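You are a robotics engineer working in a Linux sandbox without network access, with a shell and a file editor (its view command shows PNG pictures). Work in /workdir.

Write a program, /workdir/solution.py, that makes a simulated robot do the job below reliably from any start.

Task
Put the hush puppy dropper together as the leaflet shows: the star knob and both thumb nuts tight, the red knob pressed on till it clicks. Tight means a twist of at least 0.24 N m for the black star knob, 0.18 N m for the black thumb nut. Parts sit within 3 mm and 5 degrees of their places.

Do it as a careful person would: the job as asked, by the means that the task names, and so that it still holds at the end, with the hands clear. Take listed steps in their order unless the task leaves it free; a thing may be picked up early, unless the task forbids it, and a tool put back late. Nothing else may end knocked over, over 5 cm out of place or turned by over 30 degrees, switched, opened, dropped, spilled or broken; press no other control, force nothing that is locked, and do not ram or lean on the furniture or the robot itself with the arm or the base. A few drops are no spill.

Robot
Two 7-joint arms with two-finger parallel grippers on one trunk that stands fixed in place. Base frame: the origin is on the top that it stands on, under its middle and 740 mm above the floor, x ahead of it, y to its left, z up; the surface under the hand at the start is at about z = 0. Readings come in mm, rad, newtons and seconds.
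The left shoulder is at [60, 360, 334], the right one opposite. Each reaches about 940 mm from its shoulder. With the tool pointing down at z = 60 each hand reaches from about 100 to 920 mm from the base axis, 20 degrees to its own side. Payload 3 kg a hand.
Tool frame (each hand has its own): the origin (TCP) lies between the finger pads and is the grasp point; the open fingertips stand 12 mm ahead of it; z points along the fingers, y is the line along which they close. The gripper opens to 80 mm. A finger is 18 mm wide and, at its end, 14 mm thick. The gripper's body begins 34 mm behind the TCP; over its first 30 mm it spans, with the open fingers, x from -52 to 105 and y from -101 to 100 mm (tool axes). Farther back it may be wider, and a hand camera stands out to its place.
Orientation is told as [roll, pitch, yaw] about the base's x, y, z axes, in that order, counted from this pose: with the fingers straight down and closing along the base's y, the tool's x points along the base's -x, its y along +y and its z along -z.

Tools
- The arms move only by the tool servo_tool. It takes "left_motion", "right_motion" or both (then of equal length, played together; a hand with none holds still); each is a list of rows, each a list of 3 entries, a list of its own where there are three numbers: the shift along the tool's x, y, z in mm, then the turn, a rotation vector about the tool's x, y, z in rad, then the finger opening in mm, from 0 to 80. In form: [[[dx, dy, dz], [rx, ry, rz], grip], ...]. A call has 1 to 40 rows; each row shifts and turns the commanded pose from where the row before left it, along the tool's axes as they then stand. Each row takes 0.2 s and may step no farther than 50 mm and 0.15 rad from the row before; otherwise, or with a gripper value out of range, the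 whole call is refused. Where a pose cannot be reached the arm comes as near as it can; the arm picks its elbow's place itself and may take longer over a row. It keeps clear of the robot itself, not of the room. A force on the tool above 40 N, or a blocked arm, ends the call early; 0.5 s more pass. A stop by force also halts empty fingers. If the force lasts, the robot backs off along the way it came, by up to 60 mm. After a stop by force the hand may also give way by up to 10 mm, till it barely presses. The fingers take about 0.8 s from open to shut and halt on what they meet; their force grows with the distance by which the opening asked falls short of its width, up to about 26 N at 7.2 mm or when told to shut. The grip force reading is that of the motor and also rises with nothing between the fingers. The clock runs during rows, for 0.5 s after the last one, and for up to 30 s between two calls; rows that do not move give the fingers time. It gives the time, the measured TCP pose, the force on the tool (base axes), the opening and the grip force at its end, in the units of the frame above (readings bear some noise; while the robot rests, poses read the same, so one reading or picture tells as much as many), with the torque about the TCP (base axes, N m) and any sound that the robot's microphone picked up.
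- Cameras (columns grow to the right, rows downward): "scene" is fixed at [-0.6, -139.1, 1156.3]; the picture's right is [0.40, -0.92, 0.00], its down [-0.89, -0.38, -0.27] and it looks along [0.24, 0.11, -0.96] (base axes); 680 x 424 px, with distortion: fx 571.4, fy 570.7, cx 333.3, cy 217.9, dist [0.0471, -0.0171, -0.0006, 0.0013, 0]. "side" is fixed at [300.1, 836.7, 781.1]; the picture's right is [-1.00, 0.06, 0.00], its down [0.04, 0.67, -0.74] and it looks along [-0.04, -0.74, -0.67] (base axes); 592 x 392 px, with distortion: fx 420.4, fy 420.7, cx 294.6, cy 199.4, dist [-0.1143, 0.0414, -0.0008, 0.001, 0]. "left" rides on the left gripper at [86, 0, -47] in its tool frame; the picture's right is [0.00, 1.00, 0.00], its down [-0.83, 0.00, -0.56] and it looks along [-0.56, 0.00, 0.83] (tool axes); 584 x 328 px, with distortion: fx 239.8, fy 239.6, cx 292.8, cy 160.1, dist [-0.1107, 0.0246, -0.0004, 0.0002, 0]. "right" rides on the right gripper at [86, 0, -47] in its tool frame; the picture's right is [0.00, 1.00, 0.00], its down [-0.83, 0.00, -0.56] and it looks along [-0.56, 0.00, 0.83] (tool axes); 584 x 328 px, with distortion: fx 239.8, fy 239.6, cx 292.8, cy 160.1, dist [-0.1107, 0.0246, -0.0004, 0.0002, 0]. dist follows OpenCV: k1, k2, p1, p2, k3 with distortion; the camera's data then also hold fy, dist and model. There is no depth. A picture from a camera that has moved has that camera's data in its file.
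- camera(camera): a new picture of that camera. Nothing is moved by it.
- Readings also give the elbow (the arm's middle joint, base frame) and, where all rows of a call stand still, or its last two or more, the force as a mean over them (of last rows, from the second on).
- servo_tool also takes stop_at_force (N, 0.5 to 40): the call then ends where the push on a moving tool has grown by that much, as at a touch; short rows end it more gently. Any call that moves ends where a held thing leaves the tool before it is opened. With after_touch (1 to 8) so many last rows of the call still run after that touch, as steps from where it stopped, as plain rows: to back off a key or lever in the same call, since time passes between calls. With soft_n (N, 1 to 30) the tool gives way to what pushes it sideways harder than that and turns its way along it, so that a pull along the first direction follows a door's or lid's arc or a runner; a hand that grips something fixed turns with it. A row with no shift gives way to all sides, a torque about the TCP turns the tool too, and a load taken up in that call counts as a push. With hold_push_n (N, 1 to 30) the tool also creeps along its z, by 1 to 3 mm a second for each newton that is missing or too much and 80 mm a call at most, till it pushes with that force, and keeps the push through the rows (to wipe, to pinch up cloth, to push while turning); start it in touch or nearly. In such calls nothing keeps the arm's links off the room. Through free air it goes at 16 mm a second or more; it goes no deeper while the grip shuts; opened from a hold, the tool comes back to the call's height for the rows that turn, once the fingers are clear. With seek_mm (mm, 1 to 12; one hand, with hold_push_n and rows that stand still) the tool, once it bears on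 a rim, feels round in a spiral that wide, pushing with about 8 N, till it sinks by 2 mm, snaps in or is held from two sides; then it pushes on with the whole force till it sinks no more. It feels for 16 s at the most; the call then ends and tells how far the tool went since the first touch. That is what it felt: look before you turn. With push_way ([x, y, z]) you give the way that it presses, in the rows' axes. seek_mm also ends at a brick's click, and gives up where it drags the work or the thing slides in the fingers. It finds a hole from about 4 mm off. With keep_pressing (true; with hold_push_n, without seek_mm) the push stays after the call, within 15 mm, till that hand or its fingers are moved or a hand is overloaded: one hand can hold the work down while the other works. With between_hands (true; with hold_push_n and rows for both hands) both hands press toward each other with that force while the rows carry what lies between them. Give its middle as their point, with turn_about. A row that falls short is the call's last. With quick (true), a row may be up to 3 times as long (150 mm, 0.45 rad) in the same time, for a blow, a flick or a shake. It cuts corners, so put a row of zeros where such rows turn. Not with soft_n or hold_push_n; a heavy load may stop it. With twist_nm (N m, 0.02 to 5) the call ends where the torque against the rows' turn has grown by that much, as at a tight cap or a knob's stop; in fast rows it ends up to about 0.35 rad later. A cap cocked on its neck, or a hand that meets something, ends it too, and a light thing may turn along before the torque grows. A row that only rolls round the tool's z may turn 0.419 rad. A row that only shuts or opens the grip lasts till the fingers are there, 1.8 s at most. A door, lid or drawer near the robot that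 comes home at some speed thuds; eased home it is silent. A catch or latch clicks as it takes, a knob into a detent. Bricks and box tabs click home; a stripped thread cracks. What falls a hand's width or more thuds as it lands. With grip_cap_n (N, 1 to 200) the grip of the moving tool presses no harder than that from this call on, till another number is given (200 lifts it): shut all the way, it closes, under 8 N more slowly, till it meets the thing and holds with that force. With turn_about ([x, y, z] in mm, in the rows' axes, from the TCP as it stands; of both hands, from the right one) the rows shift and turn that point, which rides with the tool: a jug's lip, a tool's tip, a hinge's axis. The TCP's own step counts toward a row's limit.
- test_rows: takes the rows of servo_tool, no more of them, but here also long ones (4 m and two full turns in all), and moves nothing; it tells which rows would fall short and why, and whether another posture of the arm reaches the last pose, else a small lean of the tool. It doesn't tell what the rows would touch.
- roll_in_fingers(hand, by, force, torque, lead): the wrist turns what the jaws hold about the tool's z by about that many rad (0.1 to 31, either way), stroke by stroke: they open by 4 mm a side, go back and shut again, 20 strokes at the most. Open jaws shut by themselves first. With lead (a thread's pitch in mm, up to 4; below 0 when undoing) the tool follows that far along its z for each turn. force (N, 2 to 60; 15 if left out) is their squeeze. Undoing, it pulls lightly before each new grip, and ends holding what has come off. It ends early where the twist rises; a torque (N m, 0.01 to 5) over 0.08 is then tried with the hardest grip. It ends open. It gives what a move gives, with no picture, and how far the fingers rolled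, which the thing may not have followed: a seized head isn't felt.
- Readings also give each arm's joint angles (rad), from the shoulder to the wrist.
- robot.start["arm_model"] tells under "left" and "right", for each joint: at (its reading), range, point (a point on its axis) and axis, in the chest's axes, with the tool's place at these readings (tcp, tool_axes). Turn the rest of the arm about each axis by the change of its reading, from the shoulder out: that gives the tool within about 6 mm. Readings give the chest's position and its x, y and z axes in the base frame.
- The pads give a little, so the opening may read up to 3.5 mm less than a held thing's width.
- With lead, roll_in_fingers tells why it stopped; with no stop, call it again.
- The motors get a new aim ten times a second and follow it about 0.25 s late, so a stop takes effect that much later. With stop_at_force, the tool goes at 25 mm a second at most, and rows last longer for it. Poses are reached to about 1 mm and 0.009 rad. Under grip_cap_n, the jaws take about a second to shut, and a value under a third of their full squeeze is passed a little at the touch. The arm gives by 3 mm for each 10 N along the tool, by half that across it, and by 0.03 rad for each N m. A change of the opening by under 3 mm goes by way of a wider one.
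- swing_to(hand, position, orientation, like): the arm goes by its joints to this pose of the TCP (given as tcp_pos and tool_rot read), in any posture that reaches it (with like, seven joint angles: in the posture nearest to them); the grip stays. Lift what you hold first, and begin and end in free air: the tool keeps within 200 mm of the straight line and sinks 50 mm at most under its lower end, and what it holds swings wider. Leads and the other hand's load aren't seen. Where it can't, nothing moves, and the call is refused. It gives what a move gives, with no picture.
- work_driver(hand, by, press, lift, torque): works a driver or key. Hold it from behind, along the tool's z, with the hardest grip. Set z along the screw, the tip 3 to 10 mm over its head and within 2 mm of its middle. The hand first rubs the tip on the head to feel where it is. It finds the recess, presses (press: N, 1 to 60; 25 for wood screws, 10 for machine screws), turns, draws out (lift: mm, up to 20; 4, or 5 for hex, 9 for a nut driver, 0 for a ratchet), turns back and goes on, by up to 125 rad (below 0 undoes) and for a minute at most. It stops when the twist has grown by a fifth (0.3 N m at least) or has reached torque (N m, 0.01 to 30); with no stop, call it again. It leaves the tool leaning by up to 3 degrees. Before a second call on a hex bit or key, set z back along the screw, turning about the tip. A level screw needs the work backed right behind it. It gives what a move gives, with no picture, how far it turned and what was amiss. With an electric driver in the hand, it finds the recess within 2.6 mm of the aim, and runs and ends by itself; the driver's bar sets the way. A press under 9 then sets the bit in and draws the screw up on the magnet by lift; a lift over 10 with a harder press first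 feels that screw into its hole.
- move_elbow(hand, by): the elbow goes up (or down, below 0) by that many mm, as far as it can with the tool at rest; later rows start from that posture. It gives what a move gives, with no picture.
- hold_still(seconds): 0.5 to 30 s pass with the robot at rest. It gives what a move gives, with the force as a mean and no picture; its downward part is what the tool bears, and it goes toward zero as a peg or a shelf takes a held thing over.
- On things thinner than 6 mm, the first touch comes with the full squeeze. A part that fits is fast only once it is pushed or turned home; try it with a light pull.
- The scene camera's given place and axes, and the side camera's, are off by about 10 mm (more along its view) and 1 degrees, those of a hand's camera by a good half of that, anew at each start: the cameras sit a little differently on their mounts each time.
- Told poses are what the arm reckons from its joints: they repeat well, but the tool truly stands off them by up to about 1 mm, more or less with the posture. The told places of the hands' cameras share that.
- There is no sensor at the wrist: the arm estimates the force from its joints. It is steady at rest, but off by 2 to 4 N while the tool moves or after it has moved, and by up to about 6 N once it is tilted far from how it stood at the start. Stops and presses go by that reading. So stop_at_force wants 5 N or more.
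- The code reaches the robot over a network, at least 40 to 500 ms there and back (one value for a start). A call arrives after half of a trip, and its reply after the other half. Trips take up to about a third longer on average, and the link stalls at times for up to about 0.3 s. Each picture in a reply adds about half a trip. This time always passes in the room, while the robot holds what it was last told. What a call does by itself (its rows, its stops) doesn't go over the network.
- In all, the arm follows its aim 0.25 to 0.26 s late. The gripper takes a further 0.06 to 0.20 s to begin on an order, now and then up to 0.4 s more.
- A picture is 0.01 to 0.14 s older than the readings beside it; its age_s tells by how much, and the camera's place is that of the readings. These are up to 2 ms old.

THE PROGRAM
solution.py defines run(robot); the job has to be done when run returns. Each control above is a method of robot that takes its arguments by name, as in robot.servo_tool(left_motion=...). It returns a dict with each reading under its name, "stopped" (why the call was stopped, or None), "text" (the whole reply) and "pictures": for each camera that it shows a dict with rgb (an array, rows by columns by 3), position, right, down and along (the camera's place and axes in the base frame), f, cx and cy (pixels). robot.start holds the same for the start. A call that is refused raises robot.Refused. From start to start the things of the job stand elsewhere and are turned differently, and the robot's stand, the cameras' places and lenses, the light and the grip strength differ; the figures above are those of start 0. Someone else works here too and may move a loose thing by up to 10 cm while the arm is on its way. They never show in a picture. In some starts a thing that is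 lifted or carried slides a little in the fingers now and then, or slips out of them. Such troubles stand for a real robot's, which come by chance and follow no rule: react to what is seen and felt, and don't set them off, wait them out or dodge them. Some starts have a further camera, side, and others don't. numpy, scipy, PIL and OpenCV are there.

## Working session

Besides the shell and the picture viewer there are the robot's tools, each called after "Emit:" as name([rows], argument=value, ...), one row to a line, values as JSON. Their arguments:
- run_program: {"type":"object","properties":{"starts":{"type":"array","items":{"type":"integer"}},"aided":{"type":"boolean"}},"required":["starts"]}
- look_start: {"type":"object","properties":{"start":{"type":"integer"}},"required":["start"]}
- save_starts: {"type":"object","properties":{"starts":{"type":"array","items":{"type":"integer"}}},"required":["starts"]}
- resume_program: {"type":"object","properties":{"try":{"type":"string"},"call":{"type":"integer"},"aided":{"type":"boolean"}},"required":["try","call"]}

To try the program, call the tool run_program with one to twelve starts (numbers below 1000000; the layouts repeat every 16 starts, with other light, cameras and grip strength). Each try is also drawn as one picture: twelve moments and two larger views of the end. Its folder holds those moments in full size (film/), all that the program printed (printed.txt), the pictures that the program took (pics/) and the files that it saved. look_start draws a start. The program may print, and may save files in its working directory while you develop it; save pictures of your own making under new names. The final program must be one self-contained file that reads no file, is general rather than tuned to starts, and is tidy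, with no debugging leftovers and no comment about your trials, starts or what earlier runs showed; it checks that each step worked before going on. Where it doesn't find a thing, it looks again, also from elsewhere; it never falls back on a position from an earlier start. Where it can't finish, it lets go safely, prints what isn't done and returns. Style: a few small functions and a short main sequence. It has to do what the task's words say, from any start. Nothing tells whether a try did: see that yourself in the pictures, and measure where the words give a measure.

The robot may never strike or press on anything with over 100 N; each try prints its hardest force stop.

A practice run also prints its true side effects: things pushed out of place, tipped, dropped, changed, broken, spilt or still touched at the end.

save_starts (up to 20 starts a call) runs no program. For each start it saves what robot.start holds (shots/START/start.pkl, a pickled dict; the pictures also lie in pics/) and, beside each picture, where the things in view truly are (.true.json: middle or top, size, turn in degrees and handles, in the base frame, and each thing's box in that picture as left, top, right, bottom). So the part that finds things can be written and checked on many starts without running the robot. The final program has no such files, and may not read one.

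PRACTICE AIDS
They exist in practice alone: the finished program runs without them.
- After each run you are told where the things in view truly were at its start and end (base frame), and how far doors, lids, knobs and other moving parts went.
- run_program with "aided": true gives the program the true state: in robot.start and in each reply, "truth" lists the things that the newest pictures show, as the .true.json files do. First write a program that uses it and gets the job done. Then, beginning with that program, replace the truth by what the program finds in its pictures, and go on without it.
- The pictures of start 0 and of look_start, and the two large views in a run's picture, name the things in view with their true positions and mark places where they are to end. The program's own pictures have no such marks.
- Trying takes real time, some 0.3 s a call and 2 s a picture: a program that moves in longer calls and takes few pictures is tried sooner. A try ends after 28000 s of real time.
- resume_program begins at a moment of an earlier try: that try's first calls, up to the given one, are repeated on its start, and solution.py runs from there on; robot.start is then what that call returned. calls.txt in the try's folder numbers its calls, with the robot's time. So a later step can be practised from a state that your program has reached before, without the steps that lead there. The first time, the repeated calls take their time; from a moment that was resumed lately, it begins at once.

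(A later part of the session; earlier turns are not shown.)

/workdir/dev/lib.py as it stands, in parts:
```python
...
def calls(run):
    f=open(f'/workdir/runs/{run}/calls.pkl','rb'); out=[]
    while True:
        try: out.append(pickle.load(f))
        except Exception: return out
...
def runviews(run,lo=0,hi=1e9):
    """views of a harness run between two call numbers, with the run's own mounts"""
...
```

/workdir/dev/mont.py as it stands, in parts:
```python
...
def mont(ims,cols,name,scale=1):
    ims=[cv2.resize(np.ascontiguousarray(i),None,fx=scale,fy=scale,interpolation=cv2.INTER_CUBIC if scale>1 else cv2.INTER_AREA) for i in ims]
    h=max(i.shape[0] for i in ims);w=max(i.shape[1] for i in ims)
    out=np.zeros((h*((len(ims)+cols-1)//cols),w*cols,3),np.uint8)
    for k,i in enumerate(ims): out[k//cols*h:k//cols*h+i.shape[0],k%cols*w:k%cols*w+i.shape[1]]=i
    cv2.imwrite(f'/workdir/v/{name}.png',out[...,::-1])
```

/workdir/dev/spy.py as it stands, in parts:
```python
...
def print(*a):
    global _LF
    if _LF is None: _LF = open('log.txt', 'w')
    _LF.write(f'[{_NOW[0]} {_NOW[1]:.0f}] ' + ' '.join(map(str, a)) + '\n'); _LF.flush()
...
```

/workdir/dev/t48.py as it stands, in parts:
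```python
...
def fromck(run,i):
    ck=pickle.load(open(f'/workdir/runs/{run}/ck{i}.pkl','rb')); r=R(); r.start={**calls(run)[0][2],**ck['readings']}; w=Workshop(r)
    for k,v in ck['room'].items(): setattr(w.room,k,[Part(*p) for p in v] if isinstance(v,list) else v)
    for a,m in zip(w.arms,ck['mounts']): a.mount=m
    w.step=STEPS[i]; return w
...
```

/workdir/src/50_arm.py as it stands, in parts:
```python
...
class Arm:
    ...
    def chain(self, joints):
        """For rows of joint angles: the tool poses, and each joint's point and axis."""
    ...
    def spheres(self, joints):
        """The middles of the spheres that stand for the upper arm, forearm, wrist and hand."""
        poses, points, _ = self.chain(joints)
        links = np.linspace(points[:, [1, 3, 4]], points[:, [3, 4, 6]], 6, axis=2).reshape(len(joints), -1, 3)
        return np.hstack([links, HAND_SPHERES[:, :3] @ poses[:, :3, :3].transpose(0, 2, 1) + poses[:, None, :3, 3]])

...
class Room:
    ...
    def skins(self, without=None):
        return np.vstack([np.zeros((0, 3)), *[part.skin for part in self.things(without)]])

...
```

View /workdir/v/a.png

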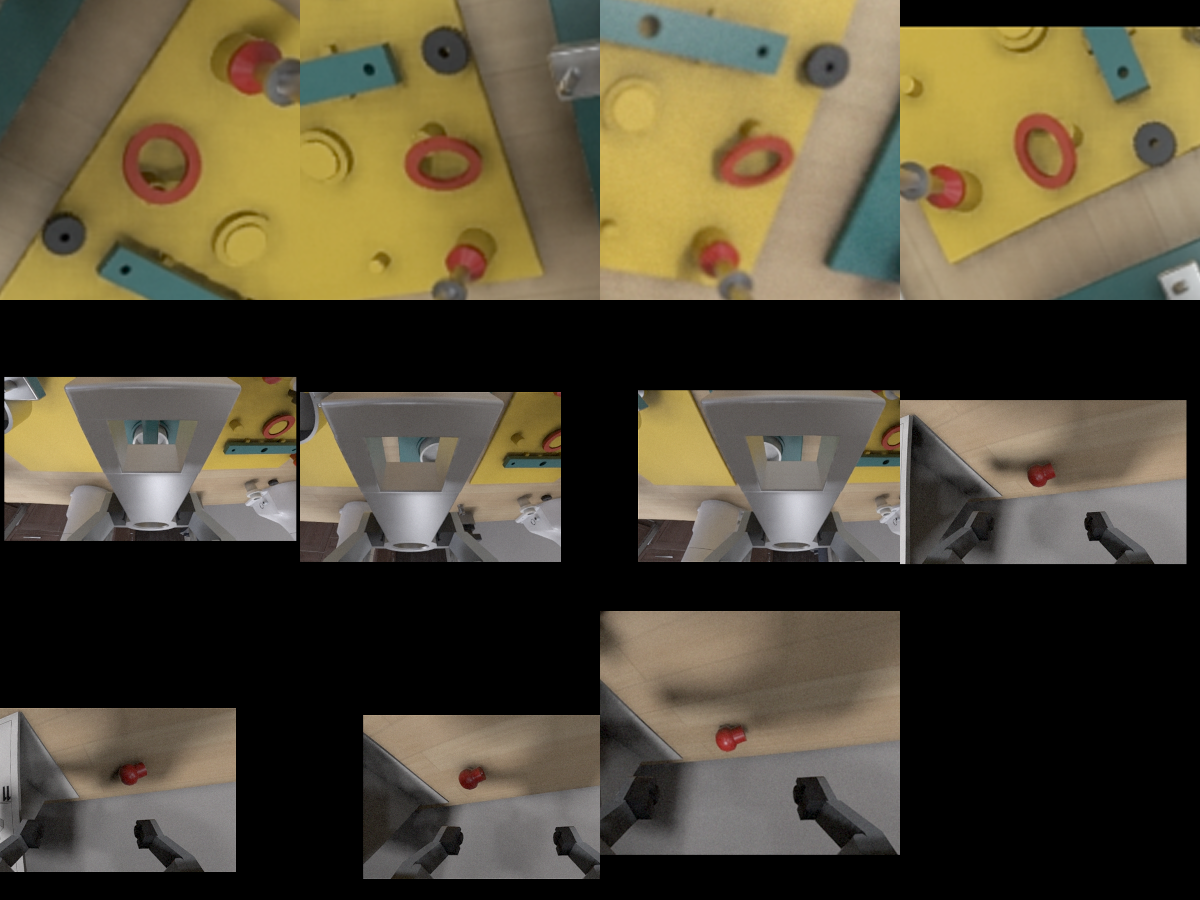

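```bash
cd /workdir && F='grep -v -e cruise -e adjust'; dev/L 026_start63 11 99 170 | $F | grep -v "\] Q" | head -32; echo; dev/L 026_start65 7 8 170 | $F | grep -v "found [^s]" | head -36; echo;  dev/L 026_start68 7 8 170 | $F | grep -v "found [^s]" | grep -v -e seen -e felt | head -32
```

```text
[1196 1747] ===== 11 red knob
[1212 1767] choose red knob left total 0.9 direct fitter left 0.1 tilt 0 world 0 [0. 0. 22.]
[1233 1795] seen red knob 0.76 [-0.21 -0.5 0.17] at [153.6 -74.8 1.] lean 0.0 | err [0.6 -0.8 0.6] tilt 0
[1238 1803] gripped 31.3 34.0 [0.3 0. -0.5]
[1241 1806] load [0.03 -0.01 0.06] [0. 0.06 0.] 0.53 -> 0.58 at [153.8 -74.3 50.6] lean 0.1 | err [0.7 -0.3 1.2] tilt 0
[1244 1812] STOP servo_tool stopped in row 12 (left hand): the held thing left the tool; the commanded pose is now the measured one
[1244 1812] NOTE heard thud
[1244 1812] MOVED red lift knob [152. -73. 193.] -> [350. 241. 23.] tilt 76 hand 393
[1244 1812] Setback with the red knob: the red knob slipped out of the fingers
[1345 1972] found red knob 0.68 at [331.9 247.5 23.6] lean 90.0 | err [-0.6 0.2 0.6] tilt 75
[1345 1972] choose red knob left total 2.9 direct fitter left 0.1 tilt 45 world 45 [0. 3. 25.]
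[1371 2020] seen red knob 0.64 [1.44 -0.36 0.48] at [333.1 246.4 24.1] lean 90.0 | err [0.8 -0.2 1.1] tilt 75
[1376 2027] gripped 30.8 34.2 [0.8 -1.1 -0.3]
[1379 2030] load [-6.76 0.05 7.06] [-0.08 -16.31 0.03] 0.14 -> 0.43 at [333.4 247.1 58.7] lean 73.7 | err [0.3 0.5 0.9] tilt 66
[1382 2035] STOP servo_tool stopped in row 12 (left hand): the held thing left the tool; the commanded pose is now the measured one
[1382 2035] NOTE heard thud
[1382 2035] MOVED red lift knob [349. 242. 83.] -> [643. 58. 15.] tilt 75 hand 442
[1382 2035] Setback with the red knob: the red knob slipped out of the fingers
[1482 2191] found red knob 0.58 at [655. 51.3 14.9] lean 67.6 | err [-4.2 -1. 6.9] tilt 75
[1482 2191] choose red knob left total 2.9 direct fitter left 0.1 tilt 45 world 23 [0. 0. 22.]
[1508 2234] seen red knob 0.55 [8.74 -4.74 -6.69] at [662.6 46.5 5.9] lean 60.6 | err [4.4 -5.7 0.1] tilt 75
[1508 2234] choose red knob left total inf STAGED fitter left 0.1 tilt 45 world 106 [0. 0. 22.]
[1508 2234] Setback with the red knob: no hand can get at the red knob
[1606 2391] found red knob 0.52 at [641.1 77.7 15.7] lean 90.0 | err [-0.2 1.2 0.7] tilt 75
[1606 2391] choose red knob left total inf STAGED fitter left 0.1 tilt 45 world 45 [0. 0. 22.]
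[1606 2391] Setback with the red knob: no hand can get at the red knob
[1703 2548] found red knob 0.64 at [644.5 76. 10.1] lean 71.1 | err [0.4 0.4 1.1] tilt 75
[1703 2548] choose red knob left total inf STAGED fitter left 0.1 tilt 45 world 27 [0. 0. 22.]
[1703 2548] Setback with the red knob: no hand can get at the red knob
[1806 2724] found red knob 0.60 at [657.6 46.8 2.8] lean 51.1 | err [1.8 -4.4 -0.5] tilt 75
[1806 2724] choose red knob left total inf STAGED fitter left 0.1 tilt 45 world 8 [0. 0. 22.]
[1806 2724] Setback with the red knob: no hand can get at the red knob

[665 1036] ===== 7 spring
[665 1036] choose spring right total 2.2 direct fitter right 1.3 tilt 22 world 22 [0. -2. 32.]
[686 1075] seen spring 0.74 [0.32 0.08 0.95] at [413.8 -236. 0.6] lean 0.0 | err [-0.2 -0. 0.8] tilt 0
[691 1084] gripped 18.9 31.0 [0.5 1.9 0.]
[694 1087] load [0.02 -0.03 0.09] [-0.01 0.03 -0.] 0.54 -> 0.61 at [413.2 -236.3 50.9] lean 0.0 | err [0.2 -0.3 1.1] tilt 0
[698 1096] STOP swing_to stopped (right hand): the held thing left the tool; the commanded pose is now the measured one
[698 1096] NOTE heard thud
[698 1096] MOVED valve spring [444. 93. 222.] -> [502. 140. 9.] tilt 90 hand 240
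[698 1096] Setback with the spring: the spring slipped out of the fingers
[802 1272] found spring 0.52 at [72.6 -274.6 7.9] lean 57.9 | err [-442.8 -417.5 7.5] tilt 90
[802 1272] choose spring left total inf STAGED fitter right 1.3 tilt 45 world 13 [0. 4. 31.]
[802 1272] Setback with the spring: no hand can get at the spring
[908 1473] found spring 0.51 at [497.8 122.8 9.6] lean 90.0 | err [0.2 -1.6 0.6] tilt 90
[908 1473] choose spring left total inf STAGED fitter right 1.3 tilt 45 world 45 [0. 4. 31.]
[908 1473] Setback with the spring: no hand can get at the spring
[1009 1664] found spring 0.44 at [197.2 -326. 9.8] lean 56.8 | err [-293.4 -458.7 9.7] tilt 90
[1009 1664] Setback with the spring: the spring is not to be seen
[1107 1840] found spring 0.46 at [198.6 -348.6 19.8] lean 53.6 | err [-295.9 -477.9 20.4] tilt 90
[1107 1840] Setback with the spring: the spring is not to be seen
[1210 2030] found spring 0.48 at [525.1 -178.6 17.8] lean 90.0 | err [22.3 -334.7 8.8] tilt 90
[1210 2030] Setback with the spring: the spring is not to be seen
[1310 2208] found spring 0.48 at [523.3 -190.6 18.] lean 90.0 | err [21.6 -346.8 9.] tilt 90
[1310 2208] Setback with the spring: the spring is not to be seen
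[1407 2385] found spring 0.50 at [497.3 124.1 10.] lean 90.0 | err [-0.1 -0.4 1.] tilt 90
[1407 2385] choose spring right total 62.5 STAGED fitter right 1.3 tilt 90 world 0 [0. 14. 16.]
[1424 2420] seen spring 0.54 [0.52 0.02 -0.48] at [497.7 124.2 9.5] lean 90.0 | err [0.4 -0.3 0.5] tilt 90
[1427 2426] NOTE the right forearm leant on something, up to 18 N 
[1427 2426] MOVED batter hopper [346. 214. 169.] -> [340. 213. 171.] tilt 6 hand 227
[1428 2427] NOTE the right forearm leant on something, up to 16 N 
[1429 2428] NOTE the right forearm leant on something, up to 7 N 
[1429 2428] gripped 31.9 31.3 [0.1 -0.1 3.2]
[1430 2430] MOVED batter hopper [340. 213. 171.] -> [345. 215. 168.] tilt 0 hand 198
[1432 2432] load [-0. -0.03 -0.] [0. -0. -0.] 0.31 -> 0.33 at [497.7 124.4 58.7] lean 90.0 | err [-0.6 -0.1 0.7] tilt 90
[1432 2432] put down 13.388700015702462 [378.25 -104.29 18.] 89.99999999999999
[1440 2459] load [0.01 -0.05 0.04] [0.01 0.02 -0.01] 0.41 -> 0.43 at [377.7 -104.4 67.8] lean 89.8 | err [-0.4 -0.4 0.9] tilt 90
[1444 2467] choose spring right total 5.5 direct fitter right 1.3 tilt 45 world 45 [0. 6. 33.]

[695 1021] ===== 7 spring
[695 1021] choose spring left total 20.7 STAGED fitter right 1.3 tilt 90 world 1 [0. 14. 16.]
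[721 1066] choose spring left total 15.9 STAGED fitter right 1.3 tilt 90 world 15 [0. 14. 16.]
[738 1088] choose spring left total 15.9 STAGED fitter right 1.3 tilt 90 world 16 [0. 14. 16.]
[760 1117] gripped 31.8 39.5 [0.2 1.7 1.1]
[763 1120] load [-0.02 -0.01 -0.04] [0. -0.01 -0.] 0.10 -> 0.21 at [458.9 -203.9 59.8] lean 90.0 | err [-5. -0.9 0.8] tilt 89
[763 1120] put down 10.336008576936077 [375. -131.5 18.] 89.99999999999999
[771 1141] load [0.01 -0.01 0.02] [0. 0.01 -0.] 0.32 -> 0.38 at [375.5 -131.6 67.5] lean 89.9 | err [-4.6 0.6 1.6] tilt 89
[775 1148] choose spring right total 4.1 direct fitter right 1.3 tilt 45 world 45 [0. 4. 31.]
[806 1197] gripped 17.4 40.0 [-1.1 1.3 2.8]
[809 1200] load [-1. -0.07 3.85] [0.03 7.01 -0.05] 0.12 -> 0.39 at [376.9 -98.2 65.7] lean 97.0 | err [-0.1 0.8 -3.3] tilt 90
[812 1205] STOP servo_tool stopped in row 11 (right hand): the held thing left the tool; the commanded pose is now the measured one
[812 1205] NOTE heard thud
[812 1205] MOVED valve spring [378. -115. 107.] -> [458. -7. 17.] tilt 90 hand 286
[812 1205] Setback with the spring: the spring slipped out of the fingers
[915 1367] found spring 0.56 at [443.3 -1. 15.1] lean 90.0 | err [0.5 0.5 -1.9] tilt 90
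[915 1367] choose spring left total 110.4 STAGED fitter right 1.3 tilt 90 world 31 [0. 14. 16.]
[915 1367] Setback with the spring: no hand can get at the spring
[1022 1557] found spring 0.54 at [440.8 -5.9 16.] lean 90.0 | err [-1.1 -1. -1.] tilt 90
[1022 1557] choose spring left total 30.7 STAGED fitter right 1.3 tilt 90 world 1 [0. 9. 16.]
[1035 1602] MOVED dropper leaflet [600. -65. 133.] -> [619. -66. 133.] tilt 0 hand 113
[1048 1612] choose spring right total 16.4 STAGED fitter right 1.3 tilt 105 world 15 [0. 9. 25.]
[1079 1669] gripped 17.3 40.3 [-0.8 1.1 -0.2]
[1082 1672] load [-0.02 -0.01 -0.04] [0. 0.05 -0.] 0.26 -> 0.33 at [441.2 -8.6 67.1] lean 90.0 | err [3.4 0.1 7.1] tilt 109
[1082 1672] put down 10.493327941911728 [385. -101.5 18.] 89.99999999999999
[1090 1695] load [-0.02 0.04 -0.06] [0. 0.08 0.02] 0.27 -> 0.35 at [384.8 -101.8 67.7] lean 90.0 | err [-0.2 3.4 7.7] tilt 109
[1094 1701] choose spring right total 3.3 direct fitter right 1.3 tilt 45 world 45 [0. 4. 31.]
[1115 1730] found spring 0.58 at [387.8 -68.8 9.] lean 90.0 | err [2.6 3. -8.] tilt 90
[1115 1730] choose spring left total 16.5 STAGED fitter right 1.3 tilt 90 world 1 [0. 12. 16.]
[1141 1777] choose spring right total 15.9 STAGED fitter right 1.3 tilt 90 world 11 [0. 5. 16.]
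[1172 1838] gripped 32.2 40.2 [-1.4 1.4 0.5]
[1175 1841] load [-0. -0. -0.02] [0. 0. -0.] 0.16 -> 0.17 at [384.4 -104.7 66.8] lean 90.0 | err [0.4 0.5 -0.2] tilt 90
```

```bash
cd /workdir && F='grep -v -e cruise -e adjust'; dev/L 026_start53 0 1 170 | $F | head -22; echo; dev/L 026_start67 4 5 170 | $F | head -9; echo; dev/L 026_start59 8 9 170 | $F | head -9; echo; dev/L 026_start61 3 4 170 | $F | grep -v "found [^n]" | head -24; echo; dev/L 026_start63 7 8 170 | $F | head -9
```

```text
[103 163] ===== 0 cup
[103 163] choose cup right total 5.1 direct fitter right 2.4 tilt 45 world 45 [0. 0. 18.]
[124 206] seen cup 0.85 [-0.08 -0.06 -1.21] at [224.2 -307. 0.1] lean 0.0 | err [0.2 0. 0.1] tilt 0
[129 214] gripped 55.1 39.2 [-1. -3. 1.1]
[132 217] load [1.73 0.01 -2.95] [-0.01 -10.99 -0.01] 0.07 -> 0.52 at [226.6 -306.8 53.4] lean 10.9 | err [2.3 0.4 2.2] tilt 1
[132 217] Setback with the cup: the cup cannot be seated as it is held
[132 217] put down 100 [224.16 -306.96 0.12] 2.4670956235889678e-05
[136 222] load [0. -0.01 -0.] [0. -0.01 0.] 0.55 -> 0.56 at [224.1 -307.2 50.6] lean 0.0 | err [2.1 0.9 2.6] tilt 11
[140 229] choose cup right total 5.0 direct fitter right 2.4 tilt 45 world 45 [0. 0. 18.]
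[157 245] seen cup 0.84 [-0.86 -0.57 -6.52] at [223.8 -307.6 0.2] lean 0.0 | err [0.8 0.4 0.2] tilt 0
[157 245] choose cup right total 5.2 direct fitter right 2.4 tilt 45 world 45 [0. 0. 18.]
[174 260] seen cup 0.85 [0.11 0.05 0.15] at [223.9 -307.6 0.4] lean 0.0 | err [0.9 0.4 0.4] tilt 0
[179 269] gripped 55.1 38.9 [-0.5 -0.6 1.8]
[182 272] load [1.01 0.09 -0.93] [-0.01 0.27 -0.02] 0.69 -> 0.77 at [223.5 -307.7 51.4] lean 0.5 | err [0.7 0.3 1.4] tilt 0
[182 272] Setback with the cup: the cup cannot be seated as it is held
[182 272] put down 3.7805887671656997 [380. -205. 8.] 0.0
[190 286] load [-0.03 -0.01 -0.05] [0. 0.02 0.01] 0.81 -> 0.81 at [379.9 -205.3 57.7] lean 0.3 | err [-0.1 -0.2 1.7] tilt 1
[194 294] choose cup right total 3.0 direct fitter right 2.4 tilt 30 world 30 [0. -2. 22.]
[215 321] seen cup 0.85 [-0.02 -0.26 -1.53] at [381.2 -204.6 8.4] lean 0.0 | err [0.2 0.4 0.4] tilt 0
[220 330] gripped 54.8 38.8 [0.4 -0.5 2.6]
[223 333] load [0.76 0.05 0.18] [-0.01 0.79 0.01] 0.63 -> 0.70 at [381.1 -205.7 58.4] lean 1.0 | err [0.2 -0.5 0.4] tilt 0
[236 351] load [-0.01 0.01 0.02] [-0. -0.01 -0.] 0.62 -> 0.65 at [358.1 76.5 60.2] lean 0.4 | err [-0. 0.5 0.2] tilt 1

[432 619] ===== 4 ring
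[432 619] choose ring right total 0.4 direct fitter right 0.1 tilt 0 world 0 [19. 0. 14.]
[453 645] seen ring 0.76 [0.57 -0.68 0.04] at [360.1 -30.3 16.1] lean 0.0 | err [0.1 -0.3 -0.4] tilt 0
[453 645] hop [14.94 -49.74 -8.07] 0.6884254061725189
[457 652] STOP servo_tool stopped in row 4 (right hand): the force on the tool passed its limit at 40 N (the readings are from after the stop); the commanded pose is now 
[458 653] gripped 8.7 33.5 [-0.1 -0.4 -0.1]
[462 661] choose ring right total 0.3 direct fitter right 0.1 tilt 0 world 0 [19. 0. 14.]
[483 684] seen ring 0.84 [0.33 0.65 0.25] at [374.7 -80. 8.] lean 0.0 | err [-0.3 0. -0.5] tilt 0
[488 691] gripped 8.4 32.8 [-0.3 0.8 1.2]

[1667 2844] ===== 8 bridge
[1667 2844] choose bridge left total inf STAGED fitter right 0.7 tilt 15 world 90 [-2. 0. 13.]
[1667 2844] Setback with the bridge: no hand can get at the bridge
[1763 3001] Traceback (most recent call last):
[1763 3001] END wall 4060 cpu 430 MB 313

[423 777] ===== 3 nozzle
[423 777] choose nozzle right total 2.0 direct fitter right 0.3 tilt 15 world 15 [0. 2. 48.]
[449 822] seen nozzle 0.65 [0.29 0.11 0.19] at [183.6 207.3 0.1] lean 0.0 | err [-0.4 0.3 0.1] tilt 0
[451 825] MOVED white nozzle [184. 207. 28.] -> [95. 193. 28.] tilt 0 hand 110
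[454 831] Setback with the nozzle: the fingers missed the nozzle
[456 836] choose nozzle right total 2.2 direct fitter right 0.3 tilt 15 world 15 [0. 2. 48.]
[473 856] seen nozzle 0.01 [0.75 0.46 -0.57] at [184.3 207.7 -0.4] lean 0.0 | err [89.3 14.7 -0.4] tilt 0
[473 856] found nozzle 0.68 at [94.4 193.3 0.] lean 0.0 | err [-0.6 0.3 0.] tilt 0
[473 856] choose nozzle right total 3.2 direct fitter right 0.3 tilt 15 world 15 [0. 2. 48.]
[494 889] seen nozzle 0.67 [-0.05 0.35 -0.03] at [94.3 193.6 -0.] lean 0.0 | err [-0.7 0.6 -0.] tilt 0
[499 899] gripped 44.8 44.9 [2.7 0.2 1.1]
[500 901] STOP servo_tool stopped in row 6 (right hand): the held thing left the tool; the commanded pose is now the measured one
[500 901] Setback with the nozzle: the nozzle slipped out of the fingers
[602 1094] found nozzle 0.66 at [99.6 195.2 -0.2] lean 0.0 | err [-0.4 0.2 -0.2] tilt 0
[602 1094] choose nozzle right total 3.3 direct fitter right 0.3 tilt 15 world 15 [0. 2. 48.]
[623 1140] seen nozzle 0.67 [0.24 -0.19 0.5] at [99.8 194.9 0.3] lean 0.0 | err [-0.2 -0.1 0.3] tilt 0
[628 1150] gripped 44.8 45.0 [3.1 1.6 1.7]
[631 1154] load [-0.1 0.08 -0.08] [-0.02 -0.11 0.01] 0.61 -> 0.60 at [100. 194.7 49.9] lean 0.1 | err [0. -0.3 -0.1] tilt 0
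[648 1177] load [-0.04 0.07 0.03] [-0.02 -0.09 0.] 0.69 -> 0.69 at [330.4 170.8 142.7] lean 0.1 | err [-0.6 -0.2 0.7] tilt 0
[651 1186] felt [-0.29 0.14 1.46] [1.4 -0.6 1.4]
[651 1186] felt [-0.29 0.14 1.46] [1.4 -0.6 1.4]
[664 1201] seated nozzle [0.01 0.15 0.79] 0.59 at [334.4 171.7 70.4] lean 0.0 | err [-0.6 -0.3 0.4] tilt 0
[664 1201] ===== 4 ring

[733 1065] ===== 7 spring
[733 1065] choose spring left total 2.9 direct fitter left 1.3 tilt 22 world 22 [0. 2. 32.]
[754 1096] seen spring 0.89 [2.13 -0.57 0.44] at [248.5 -285.2 8.7] lean 0.0 | err [0.5 -0.2 0.9] tilt 0
[756 1098] MOVED valve spring [246. -285. 24.] -> [278. -335. 24.] tilt 0 hand 83
[759 1104] Setback with the spring: the fingers missed the spring
[761 1107] choose spring right total 3.0 direct fitter left 1.3 tilt 38 world 38 [0. -3. 31.]
[787 1149] seen spring 0.06 [-0.12 -2.05 1.14] at [248.3 -287.3 9.9] lean 0.0 | err [-29.7 47.7 2.1] tilt 0
[787 1149] found spring 0.99 at [277.9 -335. 7.6] lean 0.0 | err [-0.1 -0. -0.2] tilt 0
[787 1149] choose spring right total 2.7 direct fitter left 1.3 tilt 38 world 38 [0. -3. 31.]
```

```bash
cd /workdir && export OMP_NUM_THREADS=1 OPENBLAS_NUM_THREADS=1 && cat dev/detail.py | head -30; python3 - <<'E'
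import json,glob
for f in glob.glob('/workdir/shots/4/pics/*scene*.true.json'):
    for t in json.load(open(f))['things']:
        if any(k in t['name'] for k in ('leaflet','tray','basket','board')): print(t)
E
cat > /tmp/a.py <<'E'
__name__='x'
exec(open('/workdir/dev/t48.py').read())
w=fromck('026_start65',7); C=calls('026_start65'); a=w.arms[1]
for i in (1425,1426,1427,1428,1429):
    if 'right_tcp_pos' in C[i][2]:
        q=np.array([C[i][2]['right_joint angles']]); S=a.spheres(q)[0]; sk=w.room.skins(); d,j=cKDTree(sk).query(S); P,pts,ax=a.chain(q); print(i,P[0,:3,3],d[12:].round(),sk[j[d[:18].argmin()]],pts[0,4:].round().tolist(),ax[0,5].round(2))
for run,i in (('026_start67',457),('026_start59',1416),('026_start58',457)):
    C=calls(run)
    for j in (i-1,i,i+1): print(run,j,C[j][0],len(C[j][1].get('right_motion',[])),C[j][2]['time_s'],C[j][2]['right_tcp_pos'],C[j][2]['right_ft_force'],(C[j][2]['stopped'] or '')[:110])
im=cv2.imread('/workdir/start0/pics/000_side.png')[...,::-1]
mont([im,runviews('026_start63',1382,1482)[3].rgb[:,:584]],2,'a') if im.shape[0]==328 else mont([cv2.resize(im,(888,588))],1,'a')
E
python3 /tmp/a.py
```

```text
NOFAKE=1
exec(open('/workdir/dev/fake.py').read())
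def detail(run,n):
  w,f=fakeshop(run); pl=w.planner
  for step in STEPS[:n]:
    w.room.loose.remove(next(p for p in w.room.loose if p.kind==step.kind)); w.room.seated.append(Part(step.kind,w.seat(step)))
  part=next(p for p in w.room.loose if p.kind==STEPS[n].kind); print(part.centre,part.pose[:3,2])
  for hold in [h for h in HOLDS if h.kind==part.kind]:
    G,base=hold.grasps
    for arm in w.arms:
      pk,poses=pl.picks(arm,hold,G,part,[]); ok=np.argsort(pk)[:4]; rs,tg=pl.resting(arm,hold,G[ok],part,w.arms[1]); 
      for i,r,t in zip(ok,rs,tg):
        T=(poses[i]@G[i])[None]; print(hold.width,len(G),arm.side,'tilt %.0f'%np.degrees(np.pi-lean(G[i])),G[i,:3,3].round(),'z',T[0,:3,2].round(1),'x',T[0,:3,0].round(1),'pick %.1f (strain %.1f crowd %.1f) rest %.1f lean %.0f'%(pk[i],pl.reaching(arm,T)[0],w.room.crowding(T,hold.width,hold.opening,part)[0],r,np.degrees(lean(t))))
detail(sys.argv[1],int(sys.argv[2]))
{'name': 'dropper leaflet', 'centre': [600.0, -65.0, 133.0], 'size': [420.0, 193.0, 265.0], 'yaw': -90.0, 'tilt': 0, 'foot_top_z': [0.0, 265.0], 'box': [370, 65, 575, 244]}
{'name': 'yellow parts board', 'centre': [401.0, 437.0, 4.0], 'size': [250.0, 260.0, 8.0], 'yaw': -87.0, 'tilt': 0, 'foot_top_z': [0.0, 8.0], 'box': [198, 78, 325, 192]}
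{'name': 'yellow peg board', 'centre': [350.0, -35.0, 14.0], 'size': [250.0, 260.0, 28.0], 'yaw': -90.0, 'tilt': 0, 'foot_top_z': [0.0, 28.0], 'box': [327, 178, 462, 310]}
1426 [502.63 139.95  58.74] [126. 119. 118. 115.  94.  79. 124.  88.  56. 103.  39.] [464.64 201.6  128.59] [[444.0, 74.0, 266.0], [444.0, 74.0, 266.0], [503.0, 140.0, 159.0]] [-0.74  0.67  0.  ]
1427 [503.69 139.14  31.1 ] [113. 111. 115.  99.  83.  73. 102.  76.  54.  78.  35.] [469.61 198.11 103.45] [[444.0, 74.0, 238.0], [444.0, 74.0, 238.0], [503.0, 140.0, 131.0]] [-0.75  0.66 -0.01]
1428 [502.99 140.47  24.73] [110. 108. 114.  96.  80.  69.  97.  73.  53.  72.  34.] [469.61 198.11 103.45] [[443.0, 75.0, 231.0], [443.0, 75.0, 231.0], [502.0, 141.0, 125.0]] [-0.75  0.66 -0.01]
1429 [502.54 140.17  23.79] [110. 109. 114.  95.  80.  69.  96.  73.  53.  71.  34.] [469.61 198.11 103.45] [[443.0, 75.0, 231.0], [443.0, 75.0, 231.0], [502.0, 141.0, 124.0]] [-0.75  0.67 -0.  ]
026_start67 456 servo_tool 11 650.3 [376.4, -40.0, 37.8] [0.0, -0.1, 2.3] 
026_start67 457 servo_tool 4 651.7 [376.8, -38.7, 32.4] [-0.4, -0.7, -0.1] stopped in row 4 (right hand): the force on the tool passed its limit at 40 N (the readings are from after the
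026_start67 458 servo_tool 2 653.0 [376.8, -38.8, 32.3] [-0.1, -0.4, -0.1] 
026_start59 1415 servo_tool 11 2516.8 [376.1, -90.3, 37.7] [-0.6, -0.4, 1.0] 
026_start59 1416 servo_tool 4 2518.3 [375.6, -90.3, 31.9] [-1.3, -2.3, 1.7] stopped in row 4 (right hand): the force on the tool passed its limit at 40 N (the readings are from after the
026_start59 1417 servo_tool 2 2519.8 [375.7, -90.3, 32.0] [-0.8, -2.0, 1.2] 
026_start58 456 servo_tool 11 765.6 [376.0, -40.0, 37.8] [1.3, 0.1, 0.4] 
026_start58 457 servo_tool 4 767.5 [376.2, -39.6, 32.2] [0.3, -1.2, 1.7] stopped in row 4 (right hand): the force on the tool changed by as much as was asked; the commanded pose now l
026_start58 458 servo_tool 2 768.9 [376.2, -39.6, 32.1] [0.4, -1.2, 0.1] 
```

View /workdir/v/a.png

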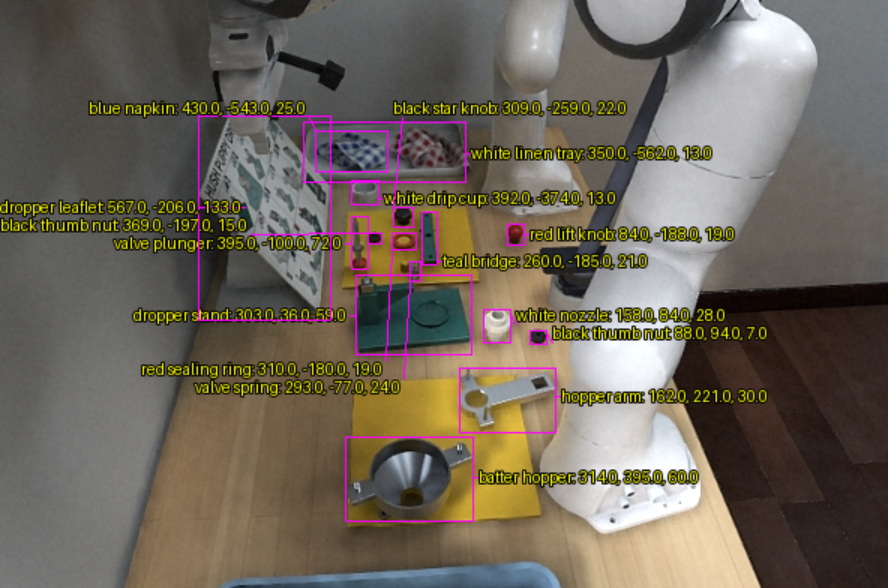

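```bash
cd /workdir && ls && cat build.sh && wc -l src/* && cat src/10_head* src/20_shapes*
```

```text
build.sh
dev
pics
runs
shots
solution.py
src
start0
tab.py
v
#!/bin/bash
# ./build.sh -> final (dev lines stripped); ./build.sh dev [extra files] -> with harness
cd /workdir
if [ "$1" = dev ]; then shift; cat src/*.py "$@" dev/truth.py dev/spy.py > solution.py; else cat src/*.py | grep -v '# dev$' > solution.py; fi
python3 -c "import ast;ast.parse(open('solution.py').read())"; wc -l solution.py
  100 src/10_head.py
  150 src/20_shapes.py
  266 src/30_views.py
  147 src/40_find.py
  316 src/50_arm.py
  368 src/60_plan.py
  454 src/70_work.py
 1801 total
"""Assembles the hush puppy dropper in the order of its leaflet.

The hand cameras are calibrated on a survey of the table. Parts are found by fitting
their shapes to the pictures, and are measured again before each grasp, in the hand
and once seated. Lengths are in mm, angles in rad, poses are 4 x 4 matrices.
"""
from collections import namedtuple
from functools import cache, cached_property
from itertools import combinations, product

import cv2
import numpy as np
from scipy import ndimage
from scipy.optimize import least_squares
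from scipy.spatial import cKDTree
from scipy.spatial.distance import cdist
from scipy.spatial.transform import Rotation
from scipy.special import expit

X, Y, Z = np.eye(3)
DOWN = np.diag([-1.0, 1.0, -1.0, 1.0])
norm = np.linalg.norm


class Setback(Exception):
    """An action did not have the intended result."""


class Refusal(Setback):
    """The robot did not take an order."""


def cheapest(options):
    """Of tuples that begin with a cost, the cheapest."""
    return min(options, key=lambda option: option[0])


def ranked(options):
    """Tuples that begin with a score, the highest first."""
    return sorted(options, key=lambda option: -option[0])


# ---------------------------------------------------------------- geometry

def frame(axes, origin):
    axes, origin = np.asarray(axes, float), np.asarray(origin, float)
    pose = np.zeros(np.broadcast_shapes(axes.shape[:-2], origin.shape[:-1]) + (4, 4))
    pose[..., :3, :3], pose[..., :3, 3], pose[..., 3, 3] = axes, origin, 1
    return pose


def shift(offset):
    return frame(np.eye(3), offset)


def turn(vector, about=(0, 0, 0)):
    axes = Rotation.from_rotvec(vector).as_matrix()
    return frame(axes, about - axes @ about)


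def turn_vector(pose):
    return Rotation.from_matrix(pose[..., :3, :3]).as_rotvec()


def inverse(pose):
    return np.linalg.inv(pose)


def apply(pose, points):
    return np.asarray(points) @ pose[:3, :3].T + pose[:3, 3]


def unit(vectors):
    return vectors / np.maximum(norm(vectors, axis=-1, keepdims=True), 1e-9)


def angles(count):
    return np.arange(count) * 2 * np.pi / count


def lean(pose):
    """The angle between a pose's z axis and the vertical."""
    return np.arccos(np.clip(pose[..., 2, 2], -1, 1))


def between(start, end, fractions):
    """Poses on the straight way from start to end."""
    fractions = np.asarray(fractions)[..., None]
    poses = start @ turn(fractions * turn_vector(inverse(start) @ end))
    poses[..., :3, 3] += fractions * (end[:3, 3] - start[:3, 3])
    return poses


def steps(start, end, length, angle):
    """The way from start to end, cut into steps of at most this length and angle."""
    change = inverse(start) @ end
    count = int(max(norm(change[:3, 3]) / length, norm(turn_vector(change)) / angle)) + 1
    return between(start, end, np.arange(1, count + 1) / count)


# ---------------------------------------------------------------- shapes

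def circle(radius, turns=angles(36)):
    return np.column_stack([radius * np.cos(turns), radius * np.sin(turns)])


def rectangle(x0, x1, y0, y1):
    return np.array([(x0, y0), (x1, y0), (x1, y1), (x0, y1)], float)


def loft(*levels):
    """A solid through counter-clockwise outlines, given as (outline, z) from the bottom up."""
    return np.array([np.column_stack([outline, np.full(len(outline), z)]) for outline, z in levels])


def prism(outline, z0, z1):
    return loft((outline, z0), (outline, z1))


def block(x0, x1, y0, y1, z0, z1):
    return prism(rectangle(x0, x1, y0, y1), z0, z1)


def bevelled(x0, x1, y0, y1, z0, z1, bevel):
    inner = rectangle(x0 + bevel, x1 - bevel, y0 + bevel, y1 - bevel).repeat(2, axis=0)
    out = -np.roll(circle(bevel, angles(4)).repeat(2, axis=0), -1, axis=0)
    return loft((inner + out / 100, z0), (inner + out, z0 + bevel), (inner + out, z1 - bevel), (inner + out / 100, z1))


def turned(*profile, at=(0, 0)):
    return loft(*[(circle(radius) + at, z) for radius, z in profile])


def edge_pieces(solid, outward):
    """Short pieces of a solid's edges: middle, extent and the normals of both faces."""
    around, upward = np.roll(solid, -1, 1) - solid, np.diff(solid, axis=0)
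    sides = outward * unit(np.cross(around[:-1] + around[1:], upward))
    cap = np.broadcast_to(Z, sides[:1].shape)
    faces = np.concatenate([-cap, sides, cap])
    edges = np.concatenate([np.stack([solid, around, faces[:-1], faces[1:]], 2),
                            np.stack([solid[:-1], upward, np.roll(sides, 1, 1), sides], 2)])
    for start, extent, first, second in edges.reshape(-1, 4, 3):
        count = int(norm(extent) / 2.5) + 1
        for index in range(count):
            yield start + extent * (index + 0.5) / count, extent / count, first, second


class Shape:
    """A rigid shape: its edges, the 1 mm cells that it fills and points on its surface."""

    def __init__(self, *solids, hollows=()):
        corners = np.concatenate([solid.reshape(-1, 3) for solid in solids])
        self.low = np.floor(corners.min(0)) - 1
        self.cells = np.zeros(np.ceil(corners.max(0) - self.low).astype(int) + 1, bool)
        for solid, filled in [(s, True) for s in solids] + [(h, False) for h in hollows]:
            self._fill(solid, filled)
        self.edges = self._exposed([piece for solid in solids for piece in edge_pieces(solid, 1)]
                                   + [piece for hollow in hollows for piece in edge_pieces(hollow, -1)])
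        self.centre = np.argwhere(self.cells).mean(0) + self.low + 0.5
        self.radius = norm(corners - self.centre, axis=1).max()
        skin = np.argwhere(self.cells & ~ndimage.binary_erosion(self.cells))
        skin = np.random.default_rng(0).permutation(skin)
        self.skin = skin[np.sort(np.unique(skin // 4, axis=0, return_index=True)[1])] + self.low + 0.5

    def _fill(self, solid, filled):
        solid = solid - self.low
        for lower, upper in zip(solid, solid[1:]):
            for level in range(round(lower[0, 2]), round(upper[0, 2])):
                share = np.clip((level + 0.5 - lower[0, 2]) / (upper[0, 2] - lower[0, 2]), 0, 1)
                outline = 5 * (lower + share * (upper - lower))[:, 1::-1]
                fine = np.zeros(5 * np.array(self.cells.shape[:2]), np.uint8)
                cv2.fillPoly(fine, [outline.astype(np.int32)], 1)
                self.cells[fine[2::5, 2::5] > 0, level] = filled

    def _exposed(self, pieces):
        """The edge pieces that are not buried, each with a point in the air beside it."""
        middle, extent, first, second = np.array(pieces).transpose(1, 0, 2)
        first[self.contains(middle + 1.2 * unit(first + second))] *= -1
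        beside = middle + 1.2 * unit(first + second)
        return np.array([middle, extent, first, second, beside])[:, ~self.contains(beside)]

    def contains(self, points):
        index = np.moveaxis((points - self.low).astype(np.int32), -1, 0)
        return self.cells.ravel()[np.ravel_multi_index(index, self.cells.shape, mode="clip")]

    def hides(self, points, eye):
        """Which points cannot be seen from the eye; both are given in the shape's frame."""
        ways = unit(eye - points)
        nearest = ((self.centre - points) * ways).sum(1)
        near = norm(points + np.maximum(nearest, 0)[:, None] * ways - self.centre, axis=1) < self.radius
        along = np.maximum(nearest[near] - self.radius, 0)[:, None] + np.arange(0, 2 * self.radius, 2.0)
        near[near] = self.contains(points[near, None] + along[..., None] * ways[near, None]).any(1)
        return near


def arm_outline():
    half = np.vstack([circle(26, np.linspace(-1.48, -0.39, 7)), [(49.6, -9.8), (49.6, 9.8)],
                      circle(26, np.linspace(0.39, 0.82, 3)), [(17.7, 123.6)]])
    return np.vstack([half, half[::-1] * (-1, 1)])


def star_outline(mean_radius, lobe):
    return circle(mean_radius + lobe * np.cos(5 * angles(60)), angles(60))


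def ball_profile(radius, height):
    return [(radius * np.cos(a), height + radius * np.sin(a)) for a in np.linspace(-0.86, 1.25, 11)]


SHAPES = {
    "stand": Shape(
        bevelled(-65, 65, -60, 130, 0, 16, 1.5), bevelled(-15, 15, 90, 120, 12, 88, 1.8),
        block(-9.8, 9.8, 95.2, 114.8, 88, 103.4), turned((3.8, 103), (3.8, 116.2), (2.8, 117.2), at=(0, 105)),
        loft((rectangle(-7, 7, 89, 90), 41), (rectangle(-7, 7, 28, 90), 80), (rectangle(-7, 7, 28, 90), 88)),
        turned((34, 16), (34, 20.5)), hollows=[turned((28, 16), (31, 20.5))]),
    "cup": Shape(turned((26.5, 0), (28.5, 26)), hollows=[turned((23.7, 3), (25.4, 26))]),
    "arm": Shape(
        prism(arm_outline(), 0, 16), *[turned((2.7, 16), (2.7, 38), (1.2, 44), at=(x, 0)) for x in (-38.8, 38.8)],
        hollows=[turned((16.6, 0), (16.6, 15), (17.6, 16)), block(-10.6, 10.6, 94.4, 115.6, 0, 16)]),
    "star knob": Shape(
        turned((13.5, 0), (13.5, 15.5)),
        loft((star_outline(17.8, 2.05), 15.5), (star_outline(17.8, 2.05), 24.5), (star_outline(14.95, 1.45), 28)),
        hollows=[turned((4.3, 0), (4.3, 15))]),
    "nozzle": Shape(
        turned((12.7, 0), (15.9, 10), (15.9, 34), (23, 34), (23, 42), (15, 42), (15, 53), (13.4, 56)),
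        hollows=[turned((9, 0), (10.2, 56))]),
    "ring": Shape(turned((23.5, 0), (23.5, 5)), hollows=[turned((15.5, 0), (15.5, 5))]),
    "hopper": Shape(
        turned((24, 0), (24, 6), (19.5, 6), (19.5, 14), (52, 50), (52, 80)),
        block(51, 82, -13, 13, 68, 80), block(-82, -51, -13, 13, 68, 80), block(-38, 38, -7, 7, 0, 6),
        *[turned((3, 80), (3, 103), at=(x, 0)) for x in (-70, 70)],
        *[turned((8, 0), (8, 6), at=(x, 0)) for x in (-38.8, 38.8)],
        hollows=[turned((15.6, 0), (15.6, 15), (49, 51), (49, 80))]),
    "plunger": Shape(turned((6, 0), (9, 6), (9, 18), (14, 19), (14, 26), (7, 34), (6, 34), (6, 55), (10.5, 55),
                            (10.5, 59), (6, 59), (6, 116), (3.5, 116), (3.5, 125), (2, 128))),
    "spring": Shape(turned((9.7, 0), (9.7, 32.5)), hollows=[turned((7.2, 0), (7.2, 32.5))]),
    "bridge": Shape(block(-82, 82, -12, 12, 0, 10),
                    hollows=[turned((r, 0), (r, 10), at=(x, 0)) for x, r in ((-70, 3.6), (0, 6.7), (70, 3.6))]),
    "thumb nut": Shape(turned((8.7, 0), (8.7, 4), (13.6, 4), (13.8, 9), (13.3, 14)),
                       hollows=[turned((3.3, 0), (3.3, 14))]),
    "red knob": Shape(turned((10.4, 0), *ball_profile(16, 22.4)), hollows=[turned((3.7, 0), (3.7, 13))]),
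    "pegs": Shape(
        turned((19, 0), (19, 7)), turned((7, 0), (7, 20), at=(0, 80)), turned((6, 0), (6, 12), at=(90, 0)),
        turned((14, 0), (14, 18), at=(85, 80)), *[block(-68, -32, y - 4, y + 4, 0, 8) for y in (-43, 33)]),
    "pads": Shape(block(-7.9, 8.7, 39.7, 49.3, -5, 9.9), block(-7.9, 8.7, -49.3, -39.7, -5, 9.9)),
    "finger": Shape(loft((rectangle(-13, 13, 10, 29), -40), (rectangle(-13, 13, 10, 29), -24),
                         (rectangle(-10.5, 10.5, -2, 19), -9), (rectangle(-10, 10, -2, 16), 13))),
}
REVERSIBLE = ("ring", "spring", "bridge")
```

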